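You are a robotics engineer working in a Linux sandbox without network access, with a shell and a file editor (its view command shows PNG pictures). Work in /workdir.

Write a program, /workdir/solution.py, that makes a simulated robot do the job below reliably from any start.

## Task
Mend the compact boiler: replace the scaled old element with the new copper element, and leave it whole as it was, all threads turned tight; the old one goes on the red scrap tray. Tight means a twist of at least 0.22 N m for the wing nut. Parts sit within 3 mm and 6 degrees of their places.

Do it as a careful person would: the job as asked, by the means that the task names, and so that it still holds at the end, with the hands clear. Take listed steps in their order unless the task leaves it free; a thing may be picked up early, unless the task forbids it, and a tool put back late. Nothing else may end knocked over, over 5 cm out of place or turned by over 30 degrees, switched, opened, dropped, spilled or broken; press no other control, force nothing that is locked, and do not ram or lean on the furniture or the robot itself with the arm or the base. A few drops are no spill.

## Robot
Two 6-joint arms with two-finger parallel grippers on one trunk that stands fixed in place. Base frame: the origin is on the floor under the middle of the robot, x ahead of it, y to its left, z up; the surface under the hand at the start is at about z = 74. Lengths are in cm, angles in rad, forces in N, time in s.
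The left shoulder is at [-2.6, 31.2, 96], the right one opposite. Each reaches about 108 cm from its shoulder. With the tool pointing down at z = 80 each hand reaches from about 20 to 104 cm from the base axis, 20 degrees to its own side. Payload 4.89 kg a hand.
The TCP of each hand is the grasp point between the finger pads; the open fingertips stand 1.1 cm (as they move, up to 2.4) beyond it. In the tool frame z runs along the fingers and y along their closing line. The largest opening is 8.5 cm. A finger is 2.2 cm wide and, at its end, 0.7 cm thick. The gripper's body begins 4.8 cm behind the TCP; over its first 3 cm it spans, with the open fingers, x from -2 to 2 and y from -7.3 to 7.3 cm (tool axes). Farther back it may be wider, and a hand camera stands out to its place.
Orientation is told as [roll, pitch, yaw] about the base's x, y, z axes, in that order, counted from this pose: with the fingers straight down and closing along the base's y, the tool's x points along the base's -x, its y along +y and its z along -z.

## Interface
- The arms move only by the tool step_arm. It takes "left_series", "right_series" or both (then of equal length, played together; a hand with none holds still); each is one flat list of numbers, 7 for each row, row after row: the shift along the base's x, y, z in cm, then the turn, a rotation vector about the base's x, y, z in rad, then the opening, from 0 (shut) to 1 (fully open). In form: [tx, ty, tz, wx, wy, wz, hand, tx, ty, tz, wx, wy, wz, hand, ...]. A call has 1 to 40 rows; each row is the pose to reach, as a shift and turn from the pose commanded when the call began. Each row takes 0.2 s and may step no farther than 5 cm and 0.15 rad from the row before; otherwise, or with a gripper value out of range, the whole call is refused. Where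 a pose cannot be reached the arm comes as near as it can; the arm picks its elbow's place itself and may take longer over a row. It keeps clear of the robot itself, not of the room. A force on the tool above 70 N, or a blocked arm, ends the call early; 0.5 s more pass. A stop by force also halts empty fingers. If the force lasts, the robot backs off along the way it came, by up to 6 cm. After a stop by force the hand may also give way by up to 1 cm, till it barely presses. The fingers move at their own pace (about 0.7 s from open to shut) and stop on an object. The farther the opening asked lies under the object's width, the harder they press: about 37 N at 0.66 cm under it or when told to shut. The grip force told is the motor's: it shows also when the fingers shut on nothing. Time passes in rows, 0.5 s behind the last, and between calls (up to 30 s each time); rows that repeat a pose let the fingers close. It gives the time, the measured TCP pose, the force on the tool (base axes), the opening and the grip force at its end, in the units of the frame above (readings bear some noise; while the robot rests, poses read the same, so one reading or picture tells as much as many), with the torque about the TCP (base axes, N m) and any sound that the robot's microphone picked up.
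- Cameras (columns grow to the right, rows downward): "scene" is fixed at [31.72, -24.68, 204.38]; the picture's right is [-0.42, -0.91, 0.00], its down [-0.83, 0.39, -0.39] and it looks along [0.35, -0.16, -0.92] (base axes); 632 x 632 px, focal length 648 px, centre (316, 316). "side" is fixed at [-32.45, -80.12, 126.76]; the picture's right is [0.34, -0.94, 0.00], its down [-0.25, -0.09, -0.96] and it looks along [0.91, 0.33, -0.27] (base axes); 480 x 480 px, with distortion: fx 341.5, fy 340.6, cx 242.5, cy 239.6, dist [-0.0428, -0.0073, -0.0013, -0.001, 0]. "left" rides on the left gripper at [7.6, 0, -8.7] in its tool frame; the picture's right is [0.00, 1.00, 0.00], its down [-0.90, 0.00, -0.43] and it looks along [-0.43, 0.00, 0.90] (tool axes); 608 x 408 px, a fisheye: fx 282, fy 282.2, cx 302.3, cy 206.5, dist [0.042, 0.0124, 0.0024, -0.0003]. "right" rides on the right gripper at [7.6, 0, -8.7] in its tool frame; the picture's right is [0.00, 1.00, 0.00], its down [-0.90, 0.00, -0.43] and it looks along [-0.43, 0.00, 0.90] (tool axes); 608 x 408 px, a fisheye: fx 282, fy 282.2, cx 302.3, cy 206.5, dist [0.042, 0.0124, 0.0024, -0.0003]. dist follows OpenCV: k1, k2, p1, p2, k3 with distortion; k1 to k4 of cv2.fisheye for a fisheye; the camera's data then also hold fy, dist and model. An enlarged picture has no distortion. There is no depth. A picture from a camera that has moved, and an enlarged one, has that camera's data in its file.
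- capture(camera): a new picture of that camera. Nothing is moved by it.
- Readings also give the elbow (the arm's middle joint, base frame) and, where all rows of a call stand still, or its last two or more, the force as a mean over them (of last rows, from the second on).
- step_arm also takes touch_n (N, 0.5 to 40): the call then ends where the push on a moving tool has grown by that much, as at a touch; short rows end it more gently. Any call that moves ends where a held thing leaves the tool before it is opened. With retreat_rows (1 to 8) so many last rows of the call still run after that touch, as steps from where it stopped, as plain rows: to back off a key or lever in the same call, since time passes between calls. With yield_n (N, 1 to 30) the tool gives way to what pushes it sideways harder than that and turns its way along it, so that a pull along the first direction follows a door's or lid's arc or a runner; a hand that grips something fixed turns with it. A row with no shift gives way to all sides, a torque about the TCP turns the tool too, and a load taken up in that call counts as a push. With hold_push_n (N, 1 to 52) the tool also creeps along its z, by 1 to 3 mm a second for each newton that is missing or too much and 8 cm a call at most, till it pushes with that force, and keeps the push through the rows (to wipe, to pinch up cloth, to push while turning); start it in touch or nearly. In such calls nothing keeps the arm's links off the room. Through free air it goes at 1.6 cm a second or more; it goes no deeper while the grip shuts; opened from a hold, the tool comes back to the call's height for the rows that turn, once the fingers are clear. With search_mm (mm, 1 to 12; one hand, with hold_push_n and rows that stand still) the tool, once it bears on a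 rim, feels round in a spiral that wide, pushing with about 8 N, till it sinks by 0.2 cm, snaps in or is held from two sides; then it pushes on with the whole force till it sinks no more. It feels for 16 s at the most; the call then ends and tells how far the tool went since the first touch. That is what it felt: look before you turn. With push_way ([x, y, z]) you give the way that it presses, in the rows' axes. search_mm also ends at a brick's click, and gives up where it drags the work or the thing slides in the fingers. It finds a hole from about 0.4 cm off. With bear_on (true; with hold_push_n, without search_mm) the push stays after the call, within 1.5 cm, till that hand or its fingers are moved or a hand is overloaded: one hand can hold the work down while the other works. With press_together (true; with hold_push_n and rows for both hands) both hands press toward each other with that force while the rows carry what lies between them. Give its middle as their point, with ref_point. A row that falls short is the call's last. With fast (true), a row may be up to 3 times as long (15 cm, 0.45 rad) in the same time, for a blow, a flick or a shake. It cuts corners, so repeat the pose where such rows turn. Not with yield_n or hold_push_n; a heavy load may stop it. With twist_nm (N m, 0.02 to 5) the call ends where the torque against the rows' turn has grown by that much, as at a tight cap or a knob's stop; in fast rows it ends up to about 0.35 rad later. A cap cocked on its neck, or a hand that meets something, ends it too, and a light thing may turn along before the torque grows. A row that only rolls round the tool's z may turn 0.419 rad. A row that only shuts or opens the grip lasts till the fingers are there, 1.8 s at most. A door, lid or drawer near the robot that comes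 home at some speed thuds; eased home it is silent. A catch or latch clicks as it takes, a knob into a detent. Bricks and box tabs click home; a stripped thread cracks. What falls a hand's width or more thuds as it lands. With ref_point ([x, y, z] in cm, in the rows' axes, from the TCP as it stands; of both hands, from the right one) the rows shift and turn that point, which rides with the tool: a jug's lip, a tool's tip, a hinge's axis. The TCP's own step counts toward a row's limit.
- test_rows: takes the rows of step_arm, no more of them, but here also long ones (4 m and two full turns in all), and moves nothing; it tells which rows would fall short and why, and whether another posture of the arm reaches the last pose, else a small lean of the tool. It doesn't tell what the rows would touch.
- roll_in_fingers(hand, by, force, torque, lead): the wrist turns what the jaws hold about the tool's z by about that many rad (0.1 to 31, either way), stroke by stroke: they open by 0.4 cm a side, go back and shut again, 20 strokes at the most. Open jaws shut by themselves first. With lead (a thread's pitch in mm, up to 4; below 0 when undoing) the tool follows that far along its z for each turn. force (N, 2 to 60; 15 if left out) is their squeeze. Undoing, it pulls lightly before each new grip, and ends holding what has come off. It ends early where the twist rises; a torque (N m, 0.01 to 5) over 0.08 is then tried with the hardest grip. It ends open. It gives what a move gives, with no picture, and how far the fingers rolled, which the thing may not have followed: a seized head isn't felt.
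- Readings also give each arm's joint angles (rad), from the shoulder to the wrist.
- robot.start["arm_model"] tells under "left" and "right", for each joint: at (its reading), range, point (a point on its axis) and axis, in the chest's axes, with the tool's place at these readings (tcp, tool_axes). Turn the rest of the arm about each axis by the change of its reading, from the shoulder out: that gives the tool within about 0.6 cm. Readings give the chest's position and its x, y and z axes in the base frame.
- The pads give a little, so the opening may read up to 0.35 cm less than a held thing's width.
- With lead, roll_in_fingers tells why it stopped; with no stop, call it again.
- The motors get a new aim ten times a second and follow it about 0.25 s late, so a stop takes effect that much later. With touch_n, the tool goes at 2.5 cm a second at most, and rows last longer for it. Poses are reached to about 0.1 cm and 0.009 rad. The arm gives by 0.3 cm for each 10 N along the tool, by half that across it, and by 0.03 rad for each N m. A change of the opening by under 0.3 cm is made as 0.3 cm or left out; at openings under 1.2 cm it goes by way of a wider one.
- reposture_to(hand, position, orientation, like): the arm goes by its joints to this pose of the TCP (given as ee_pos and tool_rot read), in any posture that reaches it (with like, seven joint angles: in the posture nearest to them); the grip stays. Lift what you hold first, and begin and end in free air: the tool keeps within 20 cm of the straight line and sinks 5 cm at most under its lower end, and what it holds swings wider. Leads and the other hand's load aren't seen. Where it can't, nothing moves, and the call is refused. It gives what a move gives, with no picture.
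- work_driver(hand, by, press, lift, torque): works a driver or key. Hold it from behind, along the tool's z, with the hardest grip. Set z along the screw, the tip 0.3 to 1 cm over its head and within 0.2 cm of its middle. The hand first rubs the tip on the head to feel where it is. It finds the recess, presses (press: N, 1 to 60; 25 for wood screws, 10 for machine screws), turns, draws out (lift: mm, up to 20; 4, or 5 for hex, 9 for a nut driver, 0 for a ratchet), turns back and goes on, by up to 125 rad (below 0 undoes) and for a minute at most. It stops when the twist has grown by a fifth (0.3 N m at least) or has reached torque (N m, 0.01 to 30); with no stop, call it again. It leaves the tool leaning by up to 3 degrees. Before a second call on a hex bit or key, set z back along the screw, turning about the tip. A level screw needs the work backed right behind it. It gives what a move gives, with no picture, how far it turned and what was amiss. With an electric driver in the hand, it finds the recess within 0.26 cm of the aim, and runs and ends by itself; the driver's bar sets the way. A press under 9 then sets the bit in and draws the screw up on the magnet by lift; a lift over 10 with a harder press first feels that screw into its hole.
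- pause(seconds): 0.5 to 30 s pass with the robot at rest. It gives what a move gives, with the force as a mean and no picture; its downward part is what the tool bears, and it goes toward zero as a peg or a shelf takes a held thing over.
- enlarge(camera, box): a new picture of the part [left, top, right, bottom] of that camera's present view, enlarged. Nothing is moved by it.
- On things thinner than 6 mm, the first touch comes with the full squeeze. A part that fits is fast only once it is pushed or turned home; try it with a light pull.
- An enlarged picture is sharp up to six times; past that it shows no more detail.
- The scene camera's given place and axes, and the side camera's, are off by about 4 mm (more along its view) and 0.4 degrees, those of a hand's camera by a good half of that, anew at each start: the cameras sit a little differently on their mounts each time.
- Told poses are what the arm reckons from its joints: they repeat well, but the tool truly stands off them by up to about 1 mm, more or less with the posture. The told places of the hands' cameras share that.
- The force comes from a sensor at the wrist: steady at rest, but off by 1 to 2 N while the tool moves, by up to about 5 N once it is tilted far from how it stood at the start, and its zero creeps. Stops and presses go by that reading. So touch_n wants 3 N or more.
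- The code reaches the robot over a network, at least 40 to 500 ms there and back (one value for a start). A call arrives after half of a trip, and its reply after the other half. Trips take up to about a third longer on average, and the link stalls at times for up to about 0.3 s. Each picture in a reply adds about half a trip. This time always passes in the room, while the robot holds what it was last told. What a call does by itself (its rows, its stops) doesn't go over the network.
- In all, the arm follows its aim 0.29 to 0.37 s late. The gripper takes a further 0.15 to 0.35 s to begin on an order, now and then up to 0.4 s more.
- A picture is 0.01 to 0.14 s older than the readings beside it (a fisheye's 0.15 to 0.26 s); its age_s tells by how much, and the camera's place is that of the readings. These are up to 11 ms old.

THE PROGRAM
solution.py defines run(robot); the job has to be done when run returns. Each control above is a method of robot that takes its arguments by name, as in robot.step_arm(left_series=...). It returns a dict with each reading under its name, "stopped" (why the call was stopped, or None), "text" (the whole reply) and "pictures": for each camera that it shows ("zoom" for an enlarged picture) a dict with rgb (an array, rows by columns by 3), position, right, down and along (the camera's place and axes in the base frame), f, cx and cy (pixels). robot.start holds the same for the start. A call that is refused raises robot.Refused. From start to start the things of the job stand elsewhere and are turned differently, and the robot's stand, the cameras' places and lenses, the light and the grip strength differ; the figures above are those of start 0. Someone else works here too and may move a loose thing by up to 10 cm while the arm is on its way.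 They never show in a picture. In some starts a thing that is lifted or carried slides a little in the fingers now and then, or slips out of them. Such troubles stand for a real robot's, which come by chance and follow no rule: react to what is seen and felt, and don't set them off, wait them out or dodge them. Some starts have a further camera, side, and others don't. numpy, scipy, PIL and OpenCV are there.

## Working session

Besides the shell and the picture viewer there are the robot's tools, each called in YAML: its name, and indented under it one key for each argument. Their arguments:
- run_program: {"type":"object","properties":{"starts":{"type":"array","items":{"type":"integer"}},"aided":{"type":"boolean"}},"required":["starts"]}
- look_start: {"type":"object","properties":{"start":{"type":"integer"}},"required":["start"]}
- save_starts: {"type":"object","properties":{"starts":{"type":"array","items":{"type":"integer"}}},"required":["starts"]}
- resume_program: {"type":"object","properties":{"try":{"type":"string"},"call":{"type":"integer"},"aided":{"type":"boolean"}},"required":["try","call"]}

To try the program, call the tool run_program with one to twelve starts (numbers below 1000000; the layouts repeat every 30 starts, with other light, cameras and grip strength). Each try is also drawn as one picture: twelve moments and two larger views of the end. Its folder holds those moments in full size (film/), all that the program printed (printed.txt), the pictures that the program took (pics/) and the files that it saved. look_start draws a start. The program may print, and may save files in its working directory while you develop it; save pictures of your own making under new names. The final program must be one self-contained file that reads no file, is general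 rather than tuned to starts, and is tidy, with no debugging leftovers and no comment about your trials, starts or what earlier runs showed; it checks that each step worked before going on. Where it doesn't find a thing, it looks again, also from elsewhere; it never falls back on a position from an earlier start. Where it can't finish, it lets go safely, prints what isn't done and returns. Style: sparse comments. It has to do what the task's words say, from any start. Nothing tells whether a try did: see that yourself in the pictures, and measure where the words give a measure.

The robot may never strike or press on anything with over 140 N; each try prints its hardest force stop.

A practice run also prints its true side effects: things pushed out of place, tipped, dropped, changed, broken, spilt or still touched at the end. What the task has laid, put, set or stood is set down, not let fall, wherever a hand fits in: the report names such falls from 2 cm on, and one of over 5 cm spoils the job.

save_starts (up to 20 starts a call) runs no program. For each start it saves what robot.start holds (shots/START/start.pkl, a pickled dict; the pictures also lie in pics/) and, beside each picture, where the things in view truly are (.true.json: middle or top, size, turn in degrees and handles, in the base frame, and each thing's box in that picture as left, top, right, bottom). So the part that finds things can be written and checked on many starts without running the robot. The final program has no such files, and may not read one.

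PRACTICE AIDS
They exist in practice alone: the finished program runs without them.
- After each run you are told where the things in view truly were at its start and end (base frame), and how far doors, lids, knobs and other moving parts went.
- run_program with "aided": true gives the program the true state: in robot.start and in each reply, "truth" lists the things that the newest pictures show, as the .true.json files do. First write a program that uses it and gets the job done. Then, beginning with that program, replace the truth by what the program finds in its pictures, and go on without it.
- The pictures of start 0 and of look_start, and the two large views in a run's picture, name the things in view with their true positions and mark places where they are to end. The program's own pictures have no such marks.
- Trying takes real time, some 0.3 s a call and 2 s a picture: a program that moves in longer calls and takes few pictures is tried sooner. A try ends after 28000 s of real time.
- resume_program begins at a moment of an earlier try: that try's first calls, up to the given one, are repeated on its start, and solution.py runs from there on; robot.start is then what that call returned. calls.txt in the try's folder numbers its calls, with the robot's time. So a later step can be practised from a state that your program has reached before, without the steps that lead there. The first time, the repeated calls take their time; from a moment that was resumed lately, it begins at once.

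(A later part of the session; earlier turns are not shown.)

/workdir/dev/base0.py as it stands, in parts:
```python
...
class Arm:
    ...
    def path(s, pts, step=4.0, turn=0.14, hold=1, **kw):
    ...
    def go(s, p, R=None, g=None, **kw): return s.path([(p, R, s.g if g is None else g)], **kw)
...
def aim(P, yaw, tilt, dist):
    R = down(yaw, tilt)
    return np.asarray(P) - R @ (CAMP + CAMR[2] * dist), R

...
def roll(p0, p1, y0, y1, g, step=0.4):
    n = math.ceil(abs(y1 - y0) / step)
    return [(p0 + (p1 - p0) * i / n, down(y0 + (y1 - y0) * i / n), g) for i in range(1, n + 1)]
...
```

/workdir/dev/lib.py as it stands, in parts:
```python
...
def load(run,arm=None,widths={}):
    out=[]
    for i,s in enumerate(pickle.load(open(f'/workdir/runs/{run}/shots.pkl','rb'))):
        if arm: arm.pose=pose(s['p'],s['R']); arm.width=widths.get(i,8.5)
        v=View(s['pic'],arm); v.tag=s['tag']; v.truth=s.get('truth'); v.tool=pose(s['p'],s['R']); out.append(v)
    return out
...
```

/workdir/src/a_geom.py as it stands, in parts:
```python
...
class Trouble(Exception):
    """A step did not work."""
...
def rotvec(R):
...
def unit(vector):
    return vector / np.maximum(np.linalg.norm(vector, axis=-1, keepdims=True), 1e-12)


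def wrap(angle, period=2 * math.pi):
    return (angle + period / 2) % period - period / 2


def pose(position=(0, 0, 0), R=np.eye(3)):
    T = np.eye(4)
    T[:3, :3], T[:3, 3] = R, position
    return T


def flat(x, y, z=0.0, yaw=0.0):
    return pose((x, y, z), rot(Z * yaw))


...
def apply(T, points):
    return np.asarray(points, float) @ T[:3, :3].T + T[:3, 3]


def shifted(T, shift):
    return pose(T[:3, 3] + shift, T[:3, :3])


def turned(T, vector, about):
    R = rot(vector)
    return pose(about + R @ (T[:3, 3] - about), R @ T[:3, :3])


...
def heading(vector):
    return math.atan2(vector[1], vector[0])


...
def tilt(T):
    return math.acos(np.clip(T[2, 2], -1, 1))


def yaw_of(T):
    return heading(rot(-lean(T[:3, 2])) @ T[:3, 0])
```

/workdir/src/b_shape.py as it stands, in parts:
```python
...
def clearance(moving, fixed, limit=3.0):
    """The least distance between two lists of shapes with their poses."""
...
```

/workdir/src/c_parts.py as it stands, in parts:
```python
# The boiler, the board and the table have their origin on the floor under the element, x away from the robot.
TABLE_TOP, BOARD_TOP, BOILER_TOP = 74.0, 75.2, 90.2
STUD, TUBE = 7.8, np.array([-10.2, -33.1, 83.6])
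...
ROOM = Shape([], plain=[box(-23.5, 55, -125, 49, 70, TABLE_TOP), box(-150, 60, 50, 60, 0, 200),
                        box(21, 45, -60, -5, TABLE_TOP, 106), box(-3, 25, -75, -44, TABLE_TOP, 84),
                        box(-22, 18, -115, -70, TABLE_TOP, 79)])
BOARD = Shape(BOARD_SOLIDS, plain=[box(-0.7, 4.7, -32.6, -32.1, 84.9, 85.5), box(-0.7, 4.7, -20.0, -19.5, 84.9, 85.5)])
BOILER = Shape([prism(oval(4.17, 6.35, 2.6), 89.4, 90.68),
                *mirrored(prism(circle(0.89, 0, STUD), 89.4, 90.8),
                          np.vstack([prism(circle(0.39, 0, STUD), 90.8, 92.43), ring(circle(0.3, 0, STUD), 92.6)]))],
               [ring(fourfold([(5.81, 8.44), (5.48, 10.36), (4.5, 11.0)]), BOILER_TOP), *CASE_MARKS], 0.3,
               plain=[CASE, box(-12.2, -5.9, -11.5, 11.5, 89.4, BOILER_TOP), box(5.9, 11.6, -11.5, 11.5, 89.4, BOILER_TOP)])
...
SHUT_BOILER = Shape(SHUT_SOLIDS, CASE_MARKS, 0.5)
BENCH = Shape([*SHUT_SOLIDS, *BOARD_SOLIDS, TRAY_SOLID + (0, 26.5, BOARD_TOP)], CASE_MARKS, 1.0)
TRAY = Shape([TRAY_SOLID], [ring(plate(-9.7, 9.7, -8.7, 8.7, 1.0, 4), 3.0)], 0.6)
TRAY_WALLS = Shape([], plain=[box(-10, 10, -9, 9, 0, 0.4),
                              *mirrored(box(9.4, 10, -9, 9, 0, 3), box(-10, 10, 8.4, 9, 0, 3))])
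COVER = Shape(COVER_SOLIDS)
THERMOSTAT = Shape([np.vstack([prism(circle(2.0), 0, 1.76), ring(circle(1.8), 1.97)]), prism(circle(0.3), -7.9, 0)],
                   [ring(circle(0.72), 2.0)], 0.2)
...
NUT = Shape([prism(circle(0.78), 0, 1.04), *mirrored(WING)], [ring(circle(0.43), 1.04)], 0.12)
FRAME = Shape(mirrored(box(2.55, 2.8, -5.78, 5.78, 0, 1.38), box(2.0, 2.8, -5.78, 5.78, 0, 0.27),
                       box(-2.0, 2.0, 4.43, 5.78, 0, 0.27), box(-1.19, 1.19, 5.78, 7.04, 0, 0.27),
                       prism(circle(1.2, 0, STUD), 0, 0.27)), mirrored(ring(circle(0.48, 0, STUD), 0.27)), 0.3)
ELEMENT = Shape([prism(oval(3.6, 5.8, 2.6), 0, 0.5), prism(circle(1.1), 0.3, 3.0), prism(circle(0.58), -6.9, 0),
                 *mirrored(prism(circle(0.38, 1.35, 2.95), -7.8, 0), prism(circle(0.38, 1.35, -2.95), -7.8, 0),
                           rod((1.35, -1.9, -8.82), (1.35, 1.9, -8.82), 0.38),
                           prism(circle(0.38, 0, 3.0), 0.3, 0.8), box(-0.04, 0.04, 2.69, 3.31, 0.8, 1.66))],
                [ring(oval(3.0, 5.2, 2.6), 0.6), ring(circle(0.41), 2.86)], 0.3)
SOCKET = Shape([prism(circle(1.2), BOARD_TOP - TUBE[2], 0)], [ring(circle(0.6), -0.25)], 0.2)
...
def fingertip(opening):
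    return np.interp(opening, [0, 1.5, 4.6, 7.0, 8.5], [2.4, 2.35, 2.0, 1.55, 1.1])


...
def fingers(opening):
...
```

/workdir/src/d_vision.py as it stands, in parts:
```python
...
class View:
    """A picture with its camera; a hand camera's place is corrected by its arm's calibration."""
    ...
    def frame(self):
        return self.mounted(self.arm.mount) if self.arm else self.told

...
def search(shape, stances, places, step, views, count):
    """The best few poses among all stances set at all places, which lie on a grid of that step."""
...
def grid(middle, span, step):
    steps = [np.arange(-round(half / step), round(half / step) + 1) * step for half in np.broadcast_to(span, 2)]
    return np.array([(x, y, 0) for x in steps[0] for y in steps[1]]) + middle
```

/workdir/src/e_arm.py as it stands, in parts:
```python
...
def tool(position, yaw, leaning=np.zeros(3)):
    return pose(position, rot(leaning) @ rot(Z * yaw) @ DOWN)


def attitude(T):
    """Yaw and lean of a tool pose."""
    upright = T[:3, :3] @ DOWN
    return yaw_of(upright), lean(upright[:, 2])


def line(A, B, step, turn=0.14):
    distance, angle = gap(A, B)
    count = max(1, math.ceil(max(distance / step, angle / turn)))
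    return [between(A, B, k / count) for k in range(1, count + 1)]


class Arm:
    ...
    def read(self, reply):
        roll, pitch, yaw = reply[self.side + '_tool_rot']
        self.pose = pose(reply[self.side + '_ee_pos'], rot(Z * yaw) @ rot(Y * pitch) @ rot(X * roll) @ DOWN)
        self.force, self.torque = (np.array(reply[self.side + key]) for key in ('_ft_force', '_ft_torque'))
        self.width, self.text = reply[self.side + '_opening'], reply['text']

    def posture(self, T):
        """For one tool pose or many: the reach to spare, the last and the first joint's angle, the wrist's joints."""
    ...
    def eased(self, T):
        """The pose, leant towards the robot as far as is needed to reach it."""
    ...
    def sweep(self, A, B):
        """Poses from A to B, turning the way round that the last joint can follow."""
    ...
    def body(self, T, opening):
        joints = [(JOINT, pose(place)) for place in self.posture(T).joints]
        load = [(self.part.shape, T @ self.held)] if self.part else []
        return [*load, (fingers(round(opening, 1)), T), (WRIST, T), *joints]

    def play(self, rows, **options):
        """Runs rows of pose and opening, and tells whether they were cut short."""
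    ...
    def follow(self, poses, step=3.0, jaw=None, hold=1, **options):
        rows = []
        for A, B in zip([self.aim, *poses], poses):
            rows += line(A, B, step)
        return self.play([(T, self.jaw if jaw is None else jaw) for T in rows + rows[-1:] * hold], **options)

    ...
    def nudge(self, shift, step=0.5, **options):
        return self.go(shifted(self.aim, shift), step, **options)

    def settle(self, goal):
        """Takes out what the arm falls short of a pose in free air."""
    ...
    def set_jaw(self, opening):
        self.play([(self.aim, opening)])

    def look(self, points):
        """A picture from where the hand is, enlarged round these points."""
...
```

```bash
cd /workdir && cat > src/f_things.py <<'E'
# ---------------------------------------------------------------- things

Grip = collections.namedtuple('Grip', 'pose width opening lying')
# stops are the heights over the place at which the hand halts; play is how far over it a first touch may come.
Place = collections.namedtuple('Place', 'base pose stops play')
ROUND = np.arange(24) * math.pi / 12
ACROSS = (-math.pi / 2, math.pi / 2)
TILTS = (0, -0.15, 0.15, -0.3, 0.3, -0.45, 0.45, -0.6, 0.6)


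def grips(contact, depth, width, opening, yaws, tilts=(0,), lying=False):
    """The pads close on the contact pose along its y, and the fingertips reach past it by the depth."""
    return [Grip(contact @ flat(0, 0, 0, yaw) @ pose(R=rot(Y * angle) @ DOWN) @ flat(0, 0, depth - fingertip(width)),
                 width, opening, lying) for yaw in yaws for angle in tilts]


def element_grips():
    found = grips(flat(0, 0, 2.15), 0.8, 2.04, 3.6, ROUND, TILTS)
    for quarter in range(4):
        side = flat(0, 0, 0, quarter * math.pi / 2)
        rim = side @ pose((4.9 if quarter % 2 else 2.7, 0, 0.25), np.roll(np.eye(3), 1, axis=0))
        found += grips(rim, 1.0, 0.5, 2.6, (0, math.pi), TILTS, True)
        if quarter % 2 == 0:
            found += grips(side @ pose(-4.5 * Z, rot(Y * math.pi / 2)), 1.8, 6.6, WIDE, (0, math.pi), TILTS, True)
    return found


class Thing:
    """T is its pose in the base frame; seen tells whether it is believed to be there."""

    def __init__(self, name, shape, least, stances=(np.eye(3),), turns=(0,), wobble=0.0):
        self.name, self.shape, self.least, self.turns = name, shape, least, turns
        self.spread = [0.5, 0.5, 0.03 + 2 * wobble, 0.004 + wobble, 0.004 + wobble, 0.15]
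        self.stances = [flat(0, 0, -(shape.hull @ R[2]).min()) @ pose(R=R) for R in stances]
        self.T, self.seen = None, False

    def points(self):
        return apply(self.T, self.shape.hull)

    def middle(self):
        return apply(self.T, self.shape.middle)


class Part(Thing):
    """fixed tells that it sits in one of its seats, held there by its kind of fastening."""

    def __init__(self, name, shape, least, ways, fastening=None, **more):
        super().__init__(name, shape, least, **more)
        self.grips, self.fastening = ways, fastening
        self.seats, self.spots, self.fixed = [], [], False


def resting(base, spots, height, yaws):
    return [Place(base, flat(x, y, height, yaw), (2.5,), 0.7) for x, y in spots for yaw in yaws]


def seats(base, y, height, yaws, stops, play):
    return [Place(base, flat(0, y, height, yaw), stops, play) for yaw in yaws]
E
cat > src/g_work.py <<'E'
# ---------------------------------------------------------------- seeing and moving at the bench

class Bench:
    def __init__(self, robot):
        self.robot = robot
        self.arms = [Arm(robot, 'left'), Arm(robot, 'right')]
        self.arm = None
        self.board, self.boiler = Thing('board', BOARD, 0.3), Thing('boiler', BOILER, 0.3)
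        self.tube, self.tray = Thing('tube', SOCKET, 0.3), Thing('scrap tray', TRAY, 0.3)
        both = (0, math.pi)
        self.cover = Part('cover', COVER, 0.3, grips(flat(0, 0, 7.5), 0.6, 2.6, 5.0, ACROSS), 'snap')
        self.cover.seats = seats(self.boiler, 0, 89.4, both, (7.6, 1.3), 0.6)
        self.cover.spots = [*resting(self.board, [(-14, -50), (-16, 27), (-16, 24)], BOARD_TOP, both)]
        self.thermostat = Part('thermostat', THERMOSTAT, 0.35, grips(flat(0, 0, 1.0), 0.8, 4.0, 5.6, ROUND, TILTS), 'snap')
        self.thermostat.spots = seats(self.tube, 0, 0, ROUND, (9.6, 8.3), 0.6)
        self.nuts = [Part(f'{side} wing nut', NUT, 0.4, grips(flat(0, 0, 0.6), 0.35, 1.47, 2.8, ACROSS), 'thread',
                          turns=np.arange(-4, 4) * math.pi / 8) for side in ('left', 'right')]
        for nut, y in zip(self.nuts, (STUD, -STUD)):
            nut.seats = seats(self.boiler, y, NUT_SEAT, ROUND, (3.3, 1.8), 1.1)
            nut.spots = resting(self.boiler, [(-8.8, 5.3), (-8.8, 2.0)], BOILER_TOP, ACROSS)
        self.frame = Part('clamp frame', FRAME, 0.3, grips(flat(0, 0, 0.8), 0.5, 5.6, 7.0, ACROSS))
        self.frame.seats = seats(self.boiler, 0, 90.8, both, (3.5, 2.1), 0.25)
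        self.frame.spots = resting(self.boiler, [(-8.8, -8.6)], BOILER_TOP, both)
        lying = (np.eye(3), rot(Y * 1.38), rot(X * 1.24))
        self.old, self.new = (Part(f'{age} element', ELEMENT, 0.3, element_grips(), stances=lying, wobble=0.08)
                              for age in ('old', 'new'))
        for element in self.old, self.new:
            element.seats = seats(self.boiler, 0, BOILER_TOP, both, (11.5, 2.2, 0.9), 0.25)
            element.spots = resting(self.board, [(-10.5, -23.5), (-13, -22.5), (-9, -22)], BOARD_TOP + 9.2, ROUND[::2])
        self.thermostat.seats = seats(self.new, 0, 3.05, ROUND, (9.6, 8.3), 2.0)
        self.scrap = resting(self.tray, [(0, 0), (-2.5, -1.5)], 9.6, ROUND[::2])
        self.parts = [self.cover, self.thermostat, *self.nuts, self.frame, self.old, self.new]

    def scenery(self, *skipped):
        """Shapes and poses of all that is known, but for the skipped things."""
        if self.arm and self.arm.part:
            self.arm.part.T = self.arm.pose @ self.arm.held
        things = [thing for thing in (self.board, self.boiler, self.tray, *self.parts)
                  if thing.T is not None and thing not in skipped]
        return [(TRAY_WALLS if thing is self.tray else thing.shape, thing.T) for thing in things] + [(ROOM, self.board.T)]

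    def room(self, arm, T, opening):
        return clearance(arm.body(T, opening), self.scenery(arm.part))

    def use(self, arm):
        if arm is not self.arm:
            self.withdraw()
            self.arm = arm
        if not arm.calibrated:
            self.calibrate()

    def withdraw(self):
        if self.arm:
            self.travel(self.arm.home)

    def travel(self, goal, opening=WIDE):
        """Up, across at the lowest height that is clear, and down to the goal."""
        arm = self.arm
        arm.aim = start = arm.pose
        jaw = 0 if arm.part else opening
        for rise in np.arange(0, 30, 1.0):
            height = max(start[2, 3], goal[2, 3]) + rise
            up, over = (shifted(T, Z * (height - T[2, 3])) for T in (start, goal))
            across = [arm.eased(T) for T in arm.sweep(up, over)]
            if all(self.room(arm, T, max(jaw, arm.width)) > 1.2 for T in across):
                break
        else:
            raise Trouble('there is no clear way for the hand')
        rising, sinking = ([arm.eased(T) for T in line(A, B, 3.0)] * (gap(A, B)[0] > 0.1) for A, B in ((start, up), (over, goal)))
        if arm.follow([*rising, *rising[-1:], *across, across[-1], *sinking], 3.5, jaw):
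            raise Trouble('the hand was stopped on its way')

    def face(self, point, distance, turn=0.0):
        """Brings the camera before the point, with the hand turned by that much from straight ahead."""
        arm = self.arm
        out = point - arm.base
        for leaning, more in sorted(itertools.product(np.arange(0, 1.05, 0.1), (0, 4, 8, 14)), key=lambda c: c[0] + c[1] / 20):
            T = tool(point, heading(out) + turn, unit(np.cross(out, Z)) * leaning)
            T = shifted(T, point - apply(T @ arm.camera, Z * (distance + more)))
            if arm.posture(T).usable and self.room(arm, T, arm.width if arm.part else WIDE) > 2:
                return self.travel(T)
        raise Trouble('the hand camera cannot get a view')

    def calibrate(self):
        """Finds the boiler and the hand camera's true place from three sides."""
        arm, shut = self.arm, self.cover.fixed
        shape, others = (SHUT_BOILER, []) if shut else (BOILER, self.scenery(self.boiler))
        views = []
        for turn in -1.3, 0, 1.3:
            self.face(apply(self.boiler.T, (-1, 0, 92)), 30 if shut else 23, turn)
            views.append(arm.look(apply(self.boiler.T, box(-12, 11, -11.5, 11.5, 89, 93))))
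        T, _ = fit(shape, self.boiler.T, views, [1.5, 1.5, 0.01, 0, 0, 0.04], 2.0 if shut else 0.6, others)
        T, seen = fit(shape, T, views, [0.5, 0.5, 0.01, 0, 0, 0.02], 0.6, others, calibrate=arm)
        if seen < self.boiler.least:
            raise Trouble('the boiler is not seen')
        self.move_boiler(T)
        arm.calibrated = True

    def move_boiler(self, T):
        for part in self.parts:
            if part.fixed:
                part.T = T @ inv(self.boiler.T) @ part.T
        self.boiler.T, self.boiler.seen = T, True

    def check(self, thing, reach=0.6):
        """Looks from where the hand is, and takes over the thing's pose if it shows there."""
        points = apply(thing.T, box(-12, 7, -11.5, 11.5, 90, 91)) if thing is self.boiler else thing.points()
        view = self.arm.look(points)
        others = self.scenery(thing, self.board if thing is self.tube else None)
        T, seen = max((fit(thing.shape, thing.T @ flat(0, 0, 0, turn), [view], thing.spread, reach, others)
                       for turn in thing.turns), key=lambda found: found[1])
        thing.seen = seen > thing.least
        if thing.seen and thing is self.boiler:
            self.move_boiler(T)
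        elif thing.seen:
            thing.T = T
        return thing.seen

    def check_grip(self):
        """Measures how the part sits in the fingers."""
        arm, part = self.arm, self.arm.part
        others = self.scenery(part)
        view = arm.look(part.points())
        T, seen = max((fit(part.shape, part.T @ flat(0, 0, 0, turn), [view], [0.4, 0.05, 0.4, 0.02, 0.12, 0.12], 0.6,
                           others, arm.pose @ flat(0, 0, 1.5)) for turn in part.turns if abs(turn) < 0.5),
                      key=lambda found: found[1])
        if seen > part.least:
            arm.held = inv(arm.pose) @ T
        return seen > part.least

    def ground(self, points, thing):
        """The points, each set on whatever lies uppermost at its place."""
        heights = [shape.top(apply(inv(T), points)) + T[2, 3] for shape, T in self.scenery(thing, *self.parts)]
        return np.c_[points[:, :2], np.clip(np.max(heights, axis=0), TABLE_TOP, BOILER_TOP)]

    def scan(self, thing, middle, span, turn):
        """Searches the ground round about the middle, and looks closer at the best find."""
        shape = thing.shape
        step = shape.radius / 13
        places = self.ground(grid(middle, span, step), thing)
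        self.face(places.mean(axis=0) + 3 * Z, 2.4 * span, turn)
        view = self.arm.look(np.vstack([places, places + Z * (shape.high - shape.low)[2]]))
        stances = [flat(0, 0, 0, yaw) @ stance for stance in thing.stances
                   for yaw in np.arange(0, math.pi * (1 if tilt(stance) < 0.1 else 2), 0.2)]
        others = self.scenery(thing)
        finds = [fit(shape, T, [view], [1, 1, *thing.spread[2:]], 2.5 * step, others, pose(T[:3, 3]))
                 for T in search(shape, stances, places, step, [view], 10)]
        T, seen = max(finds, key=lambda found: found[1])
        if seen < 0.8 * thing.least:
            return False
        before, thing.T = thing.T, T
        self.face(thing.middle(), 17 + shape.radius, turn)
        if not self.check(thing):
            thing.T = before
        return thing.seen

    def locate(self, thing):
        """Looks round where the thing was, from several sides, and then all over the bench."""
        areas = [(thing.middle(), turn) for turn in (0, -1.2, 1.2)]
        tiles = apply(self.board.T, [(x, y, 0) for x in (-10, 12) for y in (-50, -28, -6, 14, 34)])
        areas += [(tile, 0) for tile in sorted(tiles, key=lambda tile: np.linalg.norm((tile - thing.middle())[:2]))]
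        if not any(self.scan(thing, middle, 13, turn) for middle, turn in areas):
            raise Trouble(f'the {thing.name} was not found')

    def plan(self, part, places):
        """The arm, grip and place that suit best for bringing the part to one of the places, if any do."""
        ways = [grip for grip in part.grips if grip.lying == (tilt(part.T) > 0.6)]
        poses = np.array([grip.pose for grip in ways])
        others = self.scenery(part)

        def strain(arm, T, lift):
            low, high = arm.posture(T @ poses), arm.posture(flat(0, 0, lift) @ T @ poses)
            cost = np.arccos(np.clip(-(T @ poses)[:, 2, 2], -1, 1)) + 0.1 * np.abs(low.spin) + 0.4 * np.maximum(1 - high.slack, 0)
            return np.where(low.usable & (high.slack > -3), cost, np.inf)

        @functools.cache
        def room(arm, way, place):
            T = part.T if place is None else places[place].base.T @ places[place].pose
            hand = arm.body(T @ poses[way], ways[way].opening)
            return clearance(hand, [(part.shape, T), *others], 0.8)

        @functools.cache
        def fits(place):
            base, offset, stops, _ = places[place]
            return clearance([(part.shape, shifted(base.T @ offset, Z * (0.8 if len(stops) == 1 else stops[0])))], others) > 0.3

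        lift = part.seats[0].stops[0] if part.fixed else 4
        costs = np.array([[strain(arm, part.T, lift) + 0.3 * (arm is not self.arm) + 0.15 * index / len(places)
                           + strain(arm, place.base.T @ place.pose, place.stops[0])
                           for index, place in enumerate(places)] for arm in self.arms])
        best, least = None, np.inf
        for option in np.argsort(costs, axis=None)[:3000]:
            side, place, way = np.unravel_index(option, costs.shape)
            arm, cost = self.arms[side], costs[side, place, way]
            if cost >= least:
                break
            if fits(place) and room(arm, way, None) > 0.05:
                tight = min(room(arm, way, None), room(arm, way, place))
                if tight > 0.05 and cost + 0.4 * (0.8 - tight) < least:
                    best, least = (arm, ways[way], places[place]), cost + 0.4 * (0.8 - tight)
        return best
E
cat > src/h_job.py <<'E'
# ---------------------------------------------------------------- the job

NUT_SEAT, PITCH, NUT_CLEAR, NUT_GAP, TIGHT = 91.1, 0.125, 93.95, 4.4, 0.36


def rolling(position, first, last, jaw, step=0.4):
    count = max(1, math.ceil(abs(last - first) / step))
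    return [(tool(position, yaw), jaw) for yaw in np.linspace(first, last, count + 1)[1:]]


def regrip(position, yaw, turn):
    """Rows that let go of a wing nut, turn the hand and take the nut again."""
    here, there = tool(position, yaw), tool(position, yaw + turn)
    return [(here, 0), (here, 0), (here, NUT_GAP), *rolling(position, yaw, yaw + turn, NUT_GAP),
            (there, NUT_GAP), (there, NUT_GAP), (there, 0)]


class Job(Bench):
    def survey(self):
        for arm in self.arms:
            arm.follow(arm.sweep(arm.pose, arm.home), 3.5)
        stances = [flat(0, 0, 0, yaw) for yaw in np.arange(-1.0, 0.8, 0.06)]
        best = None, 0
        for camera in sorted(self.robot.start['pictures'], key=lambda name: name != 'scene'):
            view = View(self.robot.capture(camera=camera)['pictures'][camera])
            finds = [fit(BENCH, T, [view], [2, 2, 0.4, 0, 0, 0.06], 2.0)
                     for T in search(BENCH, stances, grid((85, 0, 0), (24, 54), 1.5), 1.5, [view], 6)]
            best = max([best, *finds], key=lambda found: found[1])
            if best[1] > 0.46:
                break
        self.board.T = self.boiler.T = flat(*best[0][:2, 3], 0, yaw_of(best[0]))
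        for part in self.cover, *self.nuts, self.frame, self.old:
            part.T, part.fixed, part.seen = self.boiler.T @ part.seats[0].pose, True, True
        self.thermostat.T = self.old.T @ self.thermostat.seats[0].pose
        self.thermostat.fixed = self.thermostat.seen = True
        self.use(max(self.arms, key=lambda arm: arm.posture(self.boiler.T @ tool(100 * Z, 0)).slack))
        self.board.T = self.boiler.T
        self.tube.T, self.tray.T = self.board.T @ pose(TUBE), self.board.T @ flat(0, 26.5, BOARD_TOP)
        self.new.T = self.board.T @ flat(2, -26, BOARD_TOP + 9.2)
        self.locate(self.new)

    def pick(self, part, grip):
        arm, before = self.arm, part.T
        self.travel(part.T @ grip.pose @ flat(0, 0, -4), grip.opening)
        if not self.check(part) or np.linalg.norm((part.T - before)[:3, 3]) > 1.5:
            raise Trouble(f'the {part.name} is not where it was')
        if part.fastening == 'thread':
            grip = min(part.grips, key=lambda way: abs(arm.posture(part.T @ way.pose).spin))
        goal = part.T @ grip.pose
        opening = grip.opening
        if part.fixed and part.fastening == 'thread':
            goal, opening = tool([*goal[:2, 3], max(goal[2, 3], NUT_CLEAR)], attitude(goal)[0]), NUT_GAP
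        near = goal @ flat(0, 0, -2.2)
        arm.aim = arm.pose
        arm.follow([*arm.sweep(arm.pose, arm.eased(goal @ flat(0, 0, -4))), arm.eased(near)], jaw=opening)
        arm.settle(near)
        if arm.go(goal, 0.5, touch_n=6) and gap(arm.pose, goal)[0] > 0.3:
            part.seen = part.fixed
            raise Trouble(f'the fingers met something on their way to the {part.name}')
        arm.settle(goal)
        unloaded = arm.force[2]
        arm.set_jaw(0)
        if abs(arm.width - grip.width) > 0.4:
            part.seen = part.fixed
            raise Trouble(f'the fingers missed the {part.name}')
        if part.fixed and part.fastening == 'thread':
            self.unscrew(part, unloaded)
        arm.part, arm.grip, arm.held = part, grip, inv(grip.pose)
        lift, part.fixed = part.seats[0].stops[0] if part.fixed else 3, False
        if arm.nudge(Z * 3, 0.4) or unloaded - arm.force[2] > 12 or arm.nudge(Z * (lift - 3), 1.0, hold=0):
            raise Trouble(f'the {part.name} does not come away')

    def unscrew(self, nut, unloaded):
        """Half turns, each with a light pull at its end, till the nut comes away."""
        arm = self.arm
        position, yaw = arm.aim[:3, 3].copy(), attitude(arm.aim)[0]
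        last = yaw - arm.posture(arm.aim).spin + math.pi / 2
        height = (nut.T @ nut.grips[0].pose)[2, 3]
        for count in range(26):
            rows = regrip(position, last, -math.pi) if count else []
            height += PITCH * (last - yaw) / (2 * math.pi)
            position = np.array([*position[:2], max(height, NUT_CLEAR)])
            rows += rolling(position, yaw, last, 0, 0.4 if count else 0.2)
            if arm.play(rows + [(tool(position + 0.4 * Z, last), 0)] * 3) or abs(arm.width - 1.47) > 0.5:
                break
            if unloaded - arm.force[2] < 3 and not arm.nudge(Z * 0.6, 0.2, touch_n=5):
                return
            if gap(arm.aim, tool(position + 0.4 * Z, last))[0] > 0.01:
                arm.aim = shifted(arm.pose, Z * (unloaded - arm.force[2]) / 17)
            yaw = last - math.pi
        raise Trouble(f'the {nut.name} does not come off')

    def screw(self, nut):
        """Turns the nut that rests on its stud down and tight."""
        arm = self.arm
        T = arm.pose @ arm.held
        arm.nudge(-0.2 * Z)
        spin = arm.posture(arm.aim).spin
        turn = min(math.pi, spin + 2.7)
        arm.follow([turned(arm.aim, -Z * angle, T[:3, 3]) for angle in np.arange(0.14, turn + 0.07, 0.14)])
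        T = arm.pose @ arm.held
        arm.part, nut.fixed = None, True
        arm.set_jaw(NUT_GAP)
        arm.nudge(0.2 * Z)
        unloaded = arm.torque[2]
        straight = attitude(arm.pose)[0] - arm.posture(arm.pose).spin
        yaw = straight + math.pi / 2 + wrap(yaw_of(T) - straight, math.pi)
        yaw = min(yaw, straight + 2.85)
        position = np.array([*(nut.seats[0].base.T @ nut.seats[0].pose)[:2, 3], (T @ nut.grips[0].pose)[2, 3]])
        arm.play(rolling(arm.aim[:3, 3], straight + arm.posture(arm.pose).spin, yaw, NUT_GAP))
        arm.settle(tool(position, yaw))
        arm.set_jaw(0)
        for count in range(24):
            last = straight - math.pi / 2
            position = np.array([*position[:2], max(position[2] - PITCH * (yaw - last) / (2 * math.pi), NUT_CLEAR)])
            if arm.play(rolling(position, yaw, last, 0, 0.4 if count < 8 else 0.2), twist_nm=0.12):
                last = straight + arm.posture(arm.pose).spin
                while last > straight - 2.7 and arm.torque[2] - unloaded < TIGHT:
                    last -= 0.1
                    arm.play([(tool(position, last), 0)])
                if arm.torque[2] - unloaded >= TIGHT:
                    nut.T = pose([*position[:2], NUT_SEAT], rot(Z * (last + math.pi / 2)))
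                    return arm.set_jaw(NUT_GAP)
            yaw = min(last + math.pi, straight + 2.85)
            arm.play(regrip(position, last, yaw - last)[2:])
        raise Trouble(f'the {nut.name} does not get tight')

    def height_over(self, place):
        return (self.arm.pose @ self.arm.held - place.base.T @ place.pose)[2, 3]

    def lower(self, place):
        """Lines the held part up over the place and lowers it till it touches; tells whether it got there."""
        arm = self.arm

        def over(height):
            return shifted(place.base.T @ place.pose @ inv(arm.held), Z * height)

        self.travel(over(place.stops[0]))
        for height, lower in zip(place.stops, place.stops[1:] or (1.0,)):
            for _ in range(3):
                aimed = over(height)
                self.check_grip()
                if place.base is not self.board and not self.check(place.base):
                    raise Trouble(f'the {place.base.name} is not where it was')
                if np.all(np.less(gap(aimed, over(height)), (0.5, 0.05))):
                    break
                arm.aim = arm.pose
                arm.go(over(height), 1.0)
            arm.aim = arm.pose
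            if height - lower > 4:
                arm.go(over(height), hold=0)
                arm.settle(over(height))
            if arm.go(over(lower), 0.5, touch_n=5):
                return False
        if len(place.stops) > 1:
            arm.settle(over(place.stops[-1]))
        arm.go(over(-0.8), 0.25 if place.stops[-1] < 3 else 0.5, touch_n=3.5)
        if self.height_over(place) > place.play and len(place.stops) > 1:
            arm.play([(arm.aim, 0)] * 3, hold_push_n=8, search_mm=3, push_way=[0, 0, -1])
        return self.height_over(place) < place.play

    def press(self, place):
        """Pushes the part down, harder and harder, till it clicks or goes no farther."""
        arm = self.arm
        unloaded = arm.force[2]
        for _ in range(10):
            arm.nudge(-0.4 * Z, 0.2, hold=0)
            if 'click' in arm.text or arm.force[2] - unloaded > 46:
                break
        arm.nudge(Z * (arm.force[2] - unloaded) / 18, 0.5)
        return self.height_over(place) < 0.3

    def put(self, place, fasten=False):
        arm, part, grip = self.arm, self.arm.part, self.arm.grip
        for _ in range(3):
            if self.lower(place) and (not fasten or part.fastening != 'snap' or self.press(place)):
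                break
            arm.aim = arm.pose
            arm.nudge(Z * max(place.stops[0] - self.height_over(place), 0), 0.7)
        else:
            raise Trouble(f'the {part.name} does not go into its place')
        part.T = arm.pose @ arm.held
        part.T = flat(*part.T[:2, 3], (place.base.T @ place.pose)[2, 3], yaw_of(part.T))
        if fasten and part.fastening == 'thread':
            self.screw(part)
        else:
            arm.part, part.fixed = None, fasten
            arm.set_jaw(grip.opening)
        arm.go(arm.aim @ flat(0, 0, -4), 1.0)
        if not self.check(part):
            raise Trouble(f'the {part.name} is not seen where it was put')

    def let_go(self):
        """Sets down what the hand holds, and backs off."""
        arm = self.arm
        if arm.part:
            raise Trouble('still holding')
        if arm.jaw < 1:
            arm.aim = arm.pose
            arm.set_jaw(min(WIDE, max(arm.width + 1.5, 3.6)))
            arm.go(arm.aim @ flat(0, 0, -4), 1.0)

    def bring(self, part, places):
        """Takes the part to one of the places, by way of a resting spot where need be."""
        for _ in range(6):
            try:
                if not part.seen:
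                    self.locate(part)
                direct = self.plan(part, places)
                way = direct or self.plan(part, part.spots)
                if not way:
                    raise Trouble(f'no hand can move the {part.name}')
                arm, grip, place = way
                self.use(arm)
                self.pick(part, grip)
                self.put(place, bool(direct) and places is part.seats)
                if direct:
                    return
            except Trouble as trouble:
                print(f'Trying again: {trouble}.')
                self.let_go()
        raise Trouble(f'the {part.name} could not be brought to its place')

    def remove(self, part):
        self.bring(part, part.spots)

    def refit(self, part):
        self.bring(part, part.seats)

    def uncover(self):
        self.remove(self.cover)
        self.calibrate()

    def free_tube(self):
        if not self.plan(self.thermostat, self.thermostat.spots):
            self.remove(self.new)

    def steps(self):
        yield 'find the boiler and the new element', self.survey
        yield 'take the cover off', self.uncover
        yield 'make room at the tube', self.free_tube
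        for part in self.thermostat, *self.nuts, self.frame:
            yield f'take the {part.name} off', functools.partial(self.remove, part)
        yield 'put the old element on the scrap tray', functools.partial(self.bring, self.old, self.scrap)
        for part in self.new, self.frame, *self.nuts, self.thermostat, self.cover:
            yield f'fit the {part.name}', functools.partial(self.refit, part)
        yield 'take the hands away', self.withdraw


def run(robot):
    job = Job(robot)
    steps = list(job.steps())
    for index, (name, step) in enumerate(steps):
        try:
            step()
        except (Trouble, robot.Refused) as trouble:
            print(f'Stopped: {trouble}. Not done: {"; ".join(name for name, _ in steps[index:])}.')
            return
    print('The boiler is mended.')
E
python - <<'E'
import re
p='/workdir/src/h_job.py'; s=open(p).read()
s=s.replace("NUT_SEAT, PITCH, NUT_CLEAR, NUT_GAP, TIGHT = 91.1, 0.125, 93.95, 4.4, 0.36","PITCH, NUT_CLEAR, NUT_GAP, TIGHT = 0.125, 93.95, 4.4, 0.36"); open(p,'w').write(s)
p='/workdir/src/c_parts.py'; s=open(p).read()
s=s.replace("TABLE_TOP, BOARD_TOP, BOILER_TOP = 74.0, 75.2, 90.2","TABLE_TOP, BOARD_TOP, BOILER_TOP, NUT_SEAT = 74.0, 75.2, 90.2, 91.1"); open(p,'w').write(s)
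p='/workdir/src/g_work.py'; s=open(p).read()
s=s.replace("[*resting(self.board, [(-14, -50), (-16, 27), (-16, 24)], BOARD_TOP, both)]","""[*resting(self.board, [(-14, -50)], TABLE_TOP, both),
                            *resting(self.board, [(-16, 27), (-16, 24)], BOARD_TOP, both)]"""); open(p,'w').write(s)
E
cat > dev/mock.py <<'E'
"""Kinematic dry run of the whole job on the known layouts: no pictures, no contact."""
import sys,json,time; sys.path.insert(0,'/workdir/dev')
import lib; from lib import *
from scipy.spatial.transform import Rotation as Rot
def truths(n):
    seen={}
    for f in glob.glob(f'/workdir/shots/{n}/pics/*.true.json'):
        d=json.load(open(f))
        for t in (d if isinstance(d,list) else d.get('things',d.get('truth',[]))): seen[t['name']]=t
    return seen
class Robot:
    class Refused(Exception): pass
    def __init__(s,n):
        s.start=pickle.load(open(f'/workdir/shots/{n}/start.pkl','rb')); s.t=0; s.job=None
        s.T={k:pose(s.start[k+'_ee_pos'],Rot.from_euler('xyz',s.start[k+'_tool_rot']).as_matrix()@DOWN) for k in('left','right')}
        s.w={'left':8.5,'right':8.5}; s.worst=9
    def step_arm(s,left_series=None,right_series=None,**kw):
        k='left' if left_series else 'right'; rows=np.array(left_series or right_series).reshape(-1,7); assert len(rows)<=40
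        arm=s.job.arms[k=='right']; last=T0=s.T[k]; stopped=None
        for r in rows:
            T=pose(T0[:3,3]+r[:3],rot(r[3:6])@T0[:3,:3]); d,a=gap(T,last)
            w=rotvec(T[:3,:3]@last[:3,:3].T)
            assert d<=5 and (a<=0.15 or (a<=0.419 and np.linalg.norm(np.cross(w,T[:3,2]))<0.03)),(d,a)
            p=arm.posture(T); assert p.slack>0.05 and abs(p.spin)<3.03,(p.slack,p.spin)
            assert abs(p.spin-arm.posture(last).spin)<1
            s.t+=0.2; last=T
            if 'touch_n' in kw and arm.part and getattr(s,'floor',None) is not None and (T@arm.held)[2,3]<s.floor+0.02: stopped='touch'; last=shifted(T,Z*(s.floor-(T@arm.held)[2,3])); break
        s.t+=0.8; s.T[k]=last
        s.w[k]=r[6]*8.5 if r[6]>0 else s.gw
        return {k+'_ee_pos':last[:3,3].copy(),k+'_tool_rot':Rot.from_matrix(last[:3,:3]@DOWN).as_euler('xyz'),k+'_ft_force':[0,0,0],k+'_ft_torque':[0,0,0],k+'_opening':s.w[k],'text':'click','stopped':stopped}
class Dry(Job):
    def calibrate(s):
        for turn in -1.3,0,1.3: s.face(apply(s.boiler.T,(-1,0,92)),30 if s.cover.fixed else 23,turn)
        s.arm.calibrated=True
    def check(s,t,reach=0): t.seen=True; return True
    def check_grip(s): return True
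    def locate(s,t):
        s.face(t.middle(),31); t.T=s.newT; s.face(t.middle(),26); t.seen=True
    def pick(s,part,grip):
        s.robot.gw=grip.width; s.robot.floor=None; s.p0=s.arm.posture(part.T@grip.pose); s.l0=np.linalg.norm(attitude(part.T@grip.pose)[1]); super().pick(part,grip)
    def lower(s,place):
        s.robot.floor=(place.base.T@place.pose)[2,3]; r=super().lower(place); s.robot.floor=None
        a=s.arm; p=a.posture(a.pose); L=inv(s.board.T)@place.base.T@place.pose
        print(f"   {a.part.name:15s} {a.side:5s} pick lean {s.l0:.2f} spin {s.p0.spin:5.2f} slack {s.p0.slack:4.1f} | put ({L[0,3]:.1f},{L[1,3]:.1f}) lean {np.linalg.norm(attitude(a.pose)[1]):.2f} spin {p.spin:5.2f} slack {p.slack:4.1f} w {a.grip.width}") if VERB else None
        return r
    def unscrew(s,nut,u): pass
    def screw(s,nut): s.arm.part=None; nut.fixed=True; s.arm.set_jaw(4.4)
def dry(n,newT=None):
    tr=truths(n); R=Robot(n); j=Dry(R); R.job=j
    B=flat(*tr['service cover']['centre'][:2],0,math.radians(tr['service cover']['yaw']+90))
    e=tr['new copper element']
    if newT is not None: j.newT=B@newT
    elif e['tilt']>40: j.newT=B@flat(9.5,-27.5,75.2,-0.0)@j.new.stances[1]@flat(0,0,3)@flat(0,0,0); j.newT[2,3]=75.2+j.new.stances[1][2,3]
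    else: j.newT=flat(*e['centre'][:2],84.4,math.radians(e['yaw']+90))
    R.capture=lambda camera:{'pictures':R.start['pictures']}
    lib.search=lambda *a:[B]; lib.fit=lambda s,T,*a,**k:(T,0.7)
    t0=time.time(); print('layout',n,'new at',(inv(B)@j.newT)[:3,3])
    for name,step in j.steps():
        try: step()
        except Trouble as e: print('   FAIL',name,e); return False
    print(f'   ok sim {R.t:.0f}s cpu {time.time()-t0:.1f}s'); return True
VERB=True
if __name__=='__main__':
    for n in map(int,sys.argv[1:]): dry(n)
E
python dev/mock.py 8 0 2 2>&1 | tail -70
```

```text
layout 8 new at [  9.127 -28.036  84.4  ]
Traceback (most recent call last):
  File "/workdir/dev/mock.py", line 64, in <module>
    for n in map(int,sys.argv[1:]): dry(n)
                                    ~~~^^^
  File "/workdir/dev/mock.py", line 59, in dry
    try: step()
         ~~~~^^
  File "/workdir/src/h_job.py", line 36, in survey
    self.use(max(self.arms, key=lambda arm: arm.posture(self.boiler.T @ tool(100 * Z, 0)).slack))
    ~~~~~~~~^^^^^^^^^^^^^^^^^^^^^^^^^^^^^^^^^^^^^^^^^^^^^^^^^^^^^^^^^^^^^^^^^^^^^^^^^^^^^^^^^^^^^
  File "/workdir/src/g_work.py", line 51, in use
    self.calibrate()
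    ~~~~~~~~~~~~~~^^
  File "/workdir/dev/mock.py", line 33, in calibrate
    for turn in -1.3,0,1.3: s.face(apply(s.boiler.T,(-1,0,92)),30 if s.cover.fixed else 23,turn)
                            ~~~~~~^^^^^^^^^^^^^^^^^^^^^^^^^^^^^^^^^^^^^^^^^^^^^^^^^^^^^^^^^^^^^^
  File "/workdir/src/g_work.py", line 82, in face
    return self.travel(T)
           ~~~~~~~~~~~^^^
  File "/workdir/src/g_work.py", line 70, in travel
    rising, sinking = ([arm.eased(T) for T in line(A, B, 3.0)] * (gap(A, B)[0] > 0.1) for A, B in ((start, up), (over, goal)))
    ^^^^^^^^^^^^^^^
  File "/workdir/src/g_work.py", line 70, in <genexpr>
    rising, sinking = ([arm.eased(T) for T in line(A, B, 3.0)] * (gap(A, B)[0] > 0.1) for A, B in ((start, up), (over, goal)))
                       ~~~~~~~~~~~~~~~~~~~~~~~~~~~~~~~~~~~~~~~~^~~~~~~~~~~~~~~~~~~~~~
TypeError: can't multiply sequence by non-int of type 'numpy.bool'
```

```bash
cd /workdir && python - <<'E'
p='/workdir/src/g_work.py'; s=open(p).read()
s=s.replace("""        rising, sinking = ([arm.eased(T) for T in line(A, B, 3.0)] * (gap(A, B)[0] > 0.1) for A, B in ((start, up), (over, goal)))
        if arm.follow([*rising, *rising[-1:], *across, across[-1], *sinking], 3.5, jaw):""","""        rising, sinking = ([arm.eased(T) for T in line(A, B, 3.0)] for A, B in ((start, up), (over, goal)))
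        if arm.follow([*rising, *across, across[-1], *sinking], 3.5, jaw):""")
open(p,'w').write(s)
E
python dev/mock.py 8 0 2 2>&1 | tail -70
```

```text
layout 8 new at [  9.127 -28.036  84.4  ]
   cover           left  pick lean 0.00 spin  1.65 slack 11.7 | put (-16.0,27.0) lean 0.00 spin  1.21 slack 33.7 w 2.6
   thermostat      left  pick lean 0.00 spin -0.18 slack 12.8 | put (-10.2,-33.1) lean 0.00 spin  0.27 slack  9.3 w 4.0
   left wing nut   left  pick lean 0.00 spin  1.55 slack 14.9 | put (-8.8,5.3) lean 0.00 spin  0.01 slack 23.1 w 1.47
Traceback (most recent call last):
  File "/workdir/dev/mock.py", line 64, in <module>
    for n in map(int,sys.argv[1:]): dry(n)
                                    ~~~^^^
  File "/workdir/dev/mock.py", line 59, in dry
    try: step()
         ~~~~^^
  File "/workdir/src/h_job.py", line 225, in remove
    self.bring(part, part.spots)
    ~~~~~~~~~~^^^^^^^^^^^^^^^^^^
  File "/workdir/src/h_job.py", line 216, in bring
    self.put(place, bool(direct) and places is part.seats)
    ~~~~~~~~^^^^^^^^^^^^^^^^^^^^^^^^^^^^^^^^^^^^^^^^^^^^^^
  File "/workdir/src/h_job.py", line 176, in put
    if self.lower(place) and (not fasten or part.fastening != 'snap' or self.press(place)):
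       ~~~~~~~~~~^^^^^^^
  File "/workdir/dev/mock.py", line 42, in lower
    s.robot.floor=(place.base.T@place.pose)[2,3]; r=super().lower(place); s.robot.floor=None
                                                    ~~~~~~~~~~~~~^^^^^^^
  File "/workdir/src/h_job.py", line 138, in lower
    self.travel(over(place.stops[0]))
    ~~~~~~~~~~~^^^^^^^^^^^^^^^^^^^^^^
  File "/workdir/src/g_work.py", line 71, in travel
    if arm.follow([*rising, *across, across[-1], *sinking], 3.5, jaw):
       ~~~~~~~~~~^^^^^^^^^^^^^^^^^^^^^^^^^^^^^^^^^^^^^^^^^^^^^^^^^^^^
  File "/workdir/src/e_arm.py", line 111, in follow
    return self.play([(T, self.jaw if jaw is None else jaw) for T in rows + rows[-1:] * hold], **options)
           ~~~~~~~~~^^^^^^^^^^^^^^^^^^^^^^^^^^^^^^^^^^^^^^^^^^^^^^^^^^^^^^^^^^^^^^^^^^^^^^^^^^^^^^^^^^^^^
  File "/workdir/src/e_arm.py", line 92, in play
    reply = self.robot.step_arm(**{self.side + '_series': [float(number) for number in series]}, **options)
  File "/workdir/dev/mock.py", line 24, in step_arm
    p=arm.posture(T); assert p.slack>0.05 and abs(p.spin)<3.03,(p.slack,p.spin)
                             ^^^^^^^^^^^^^^^^^^^^^^^^^^^^^^^^^
AssertionError: (np.float64(20.6191886583766), np.float64(-3.080382438255748))
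```

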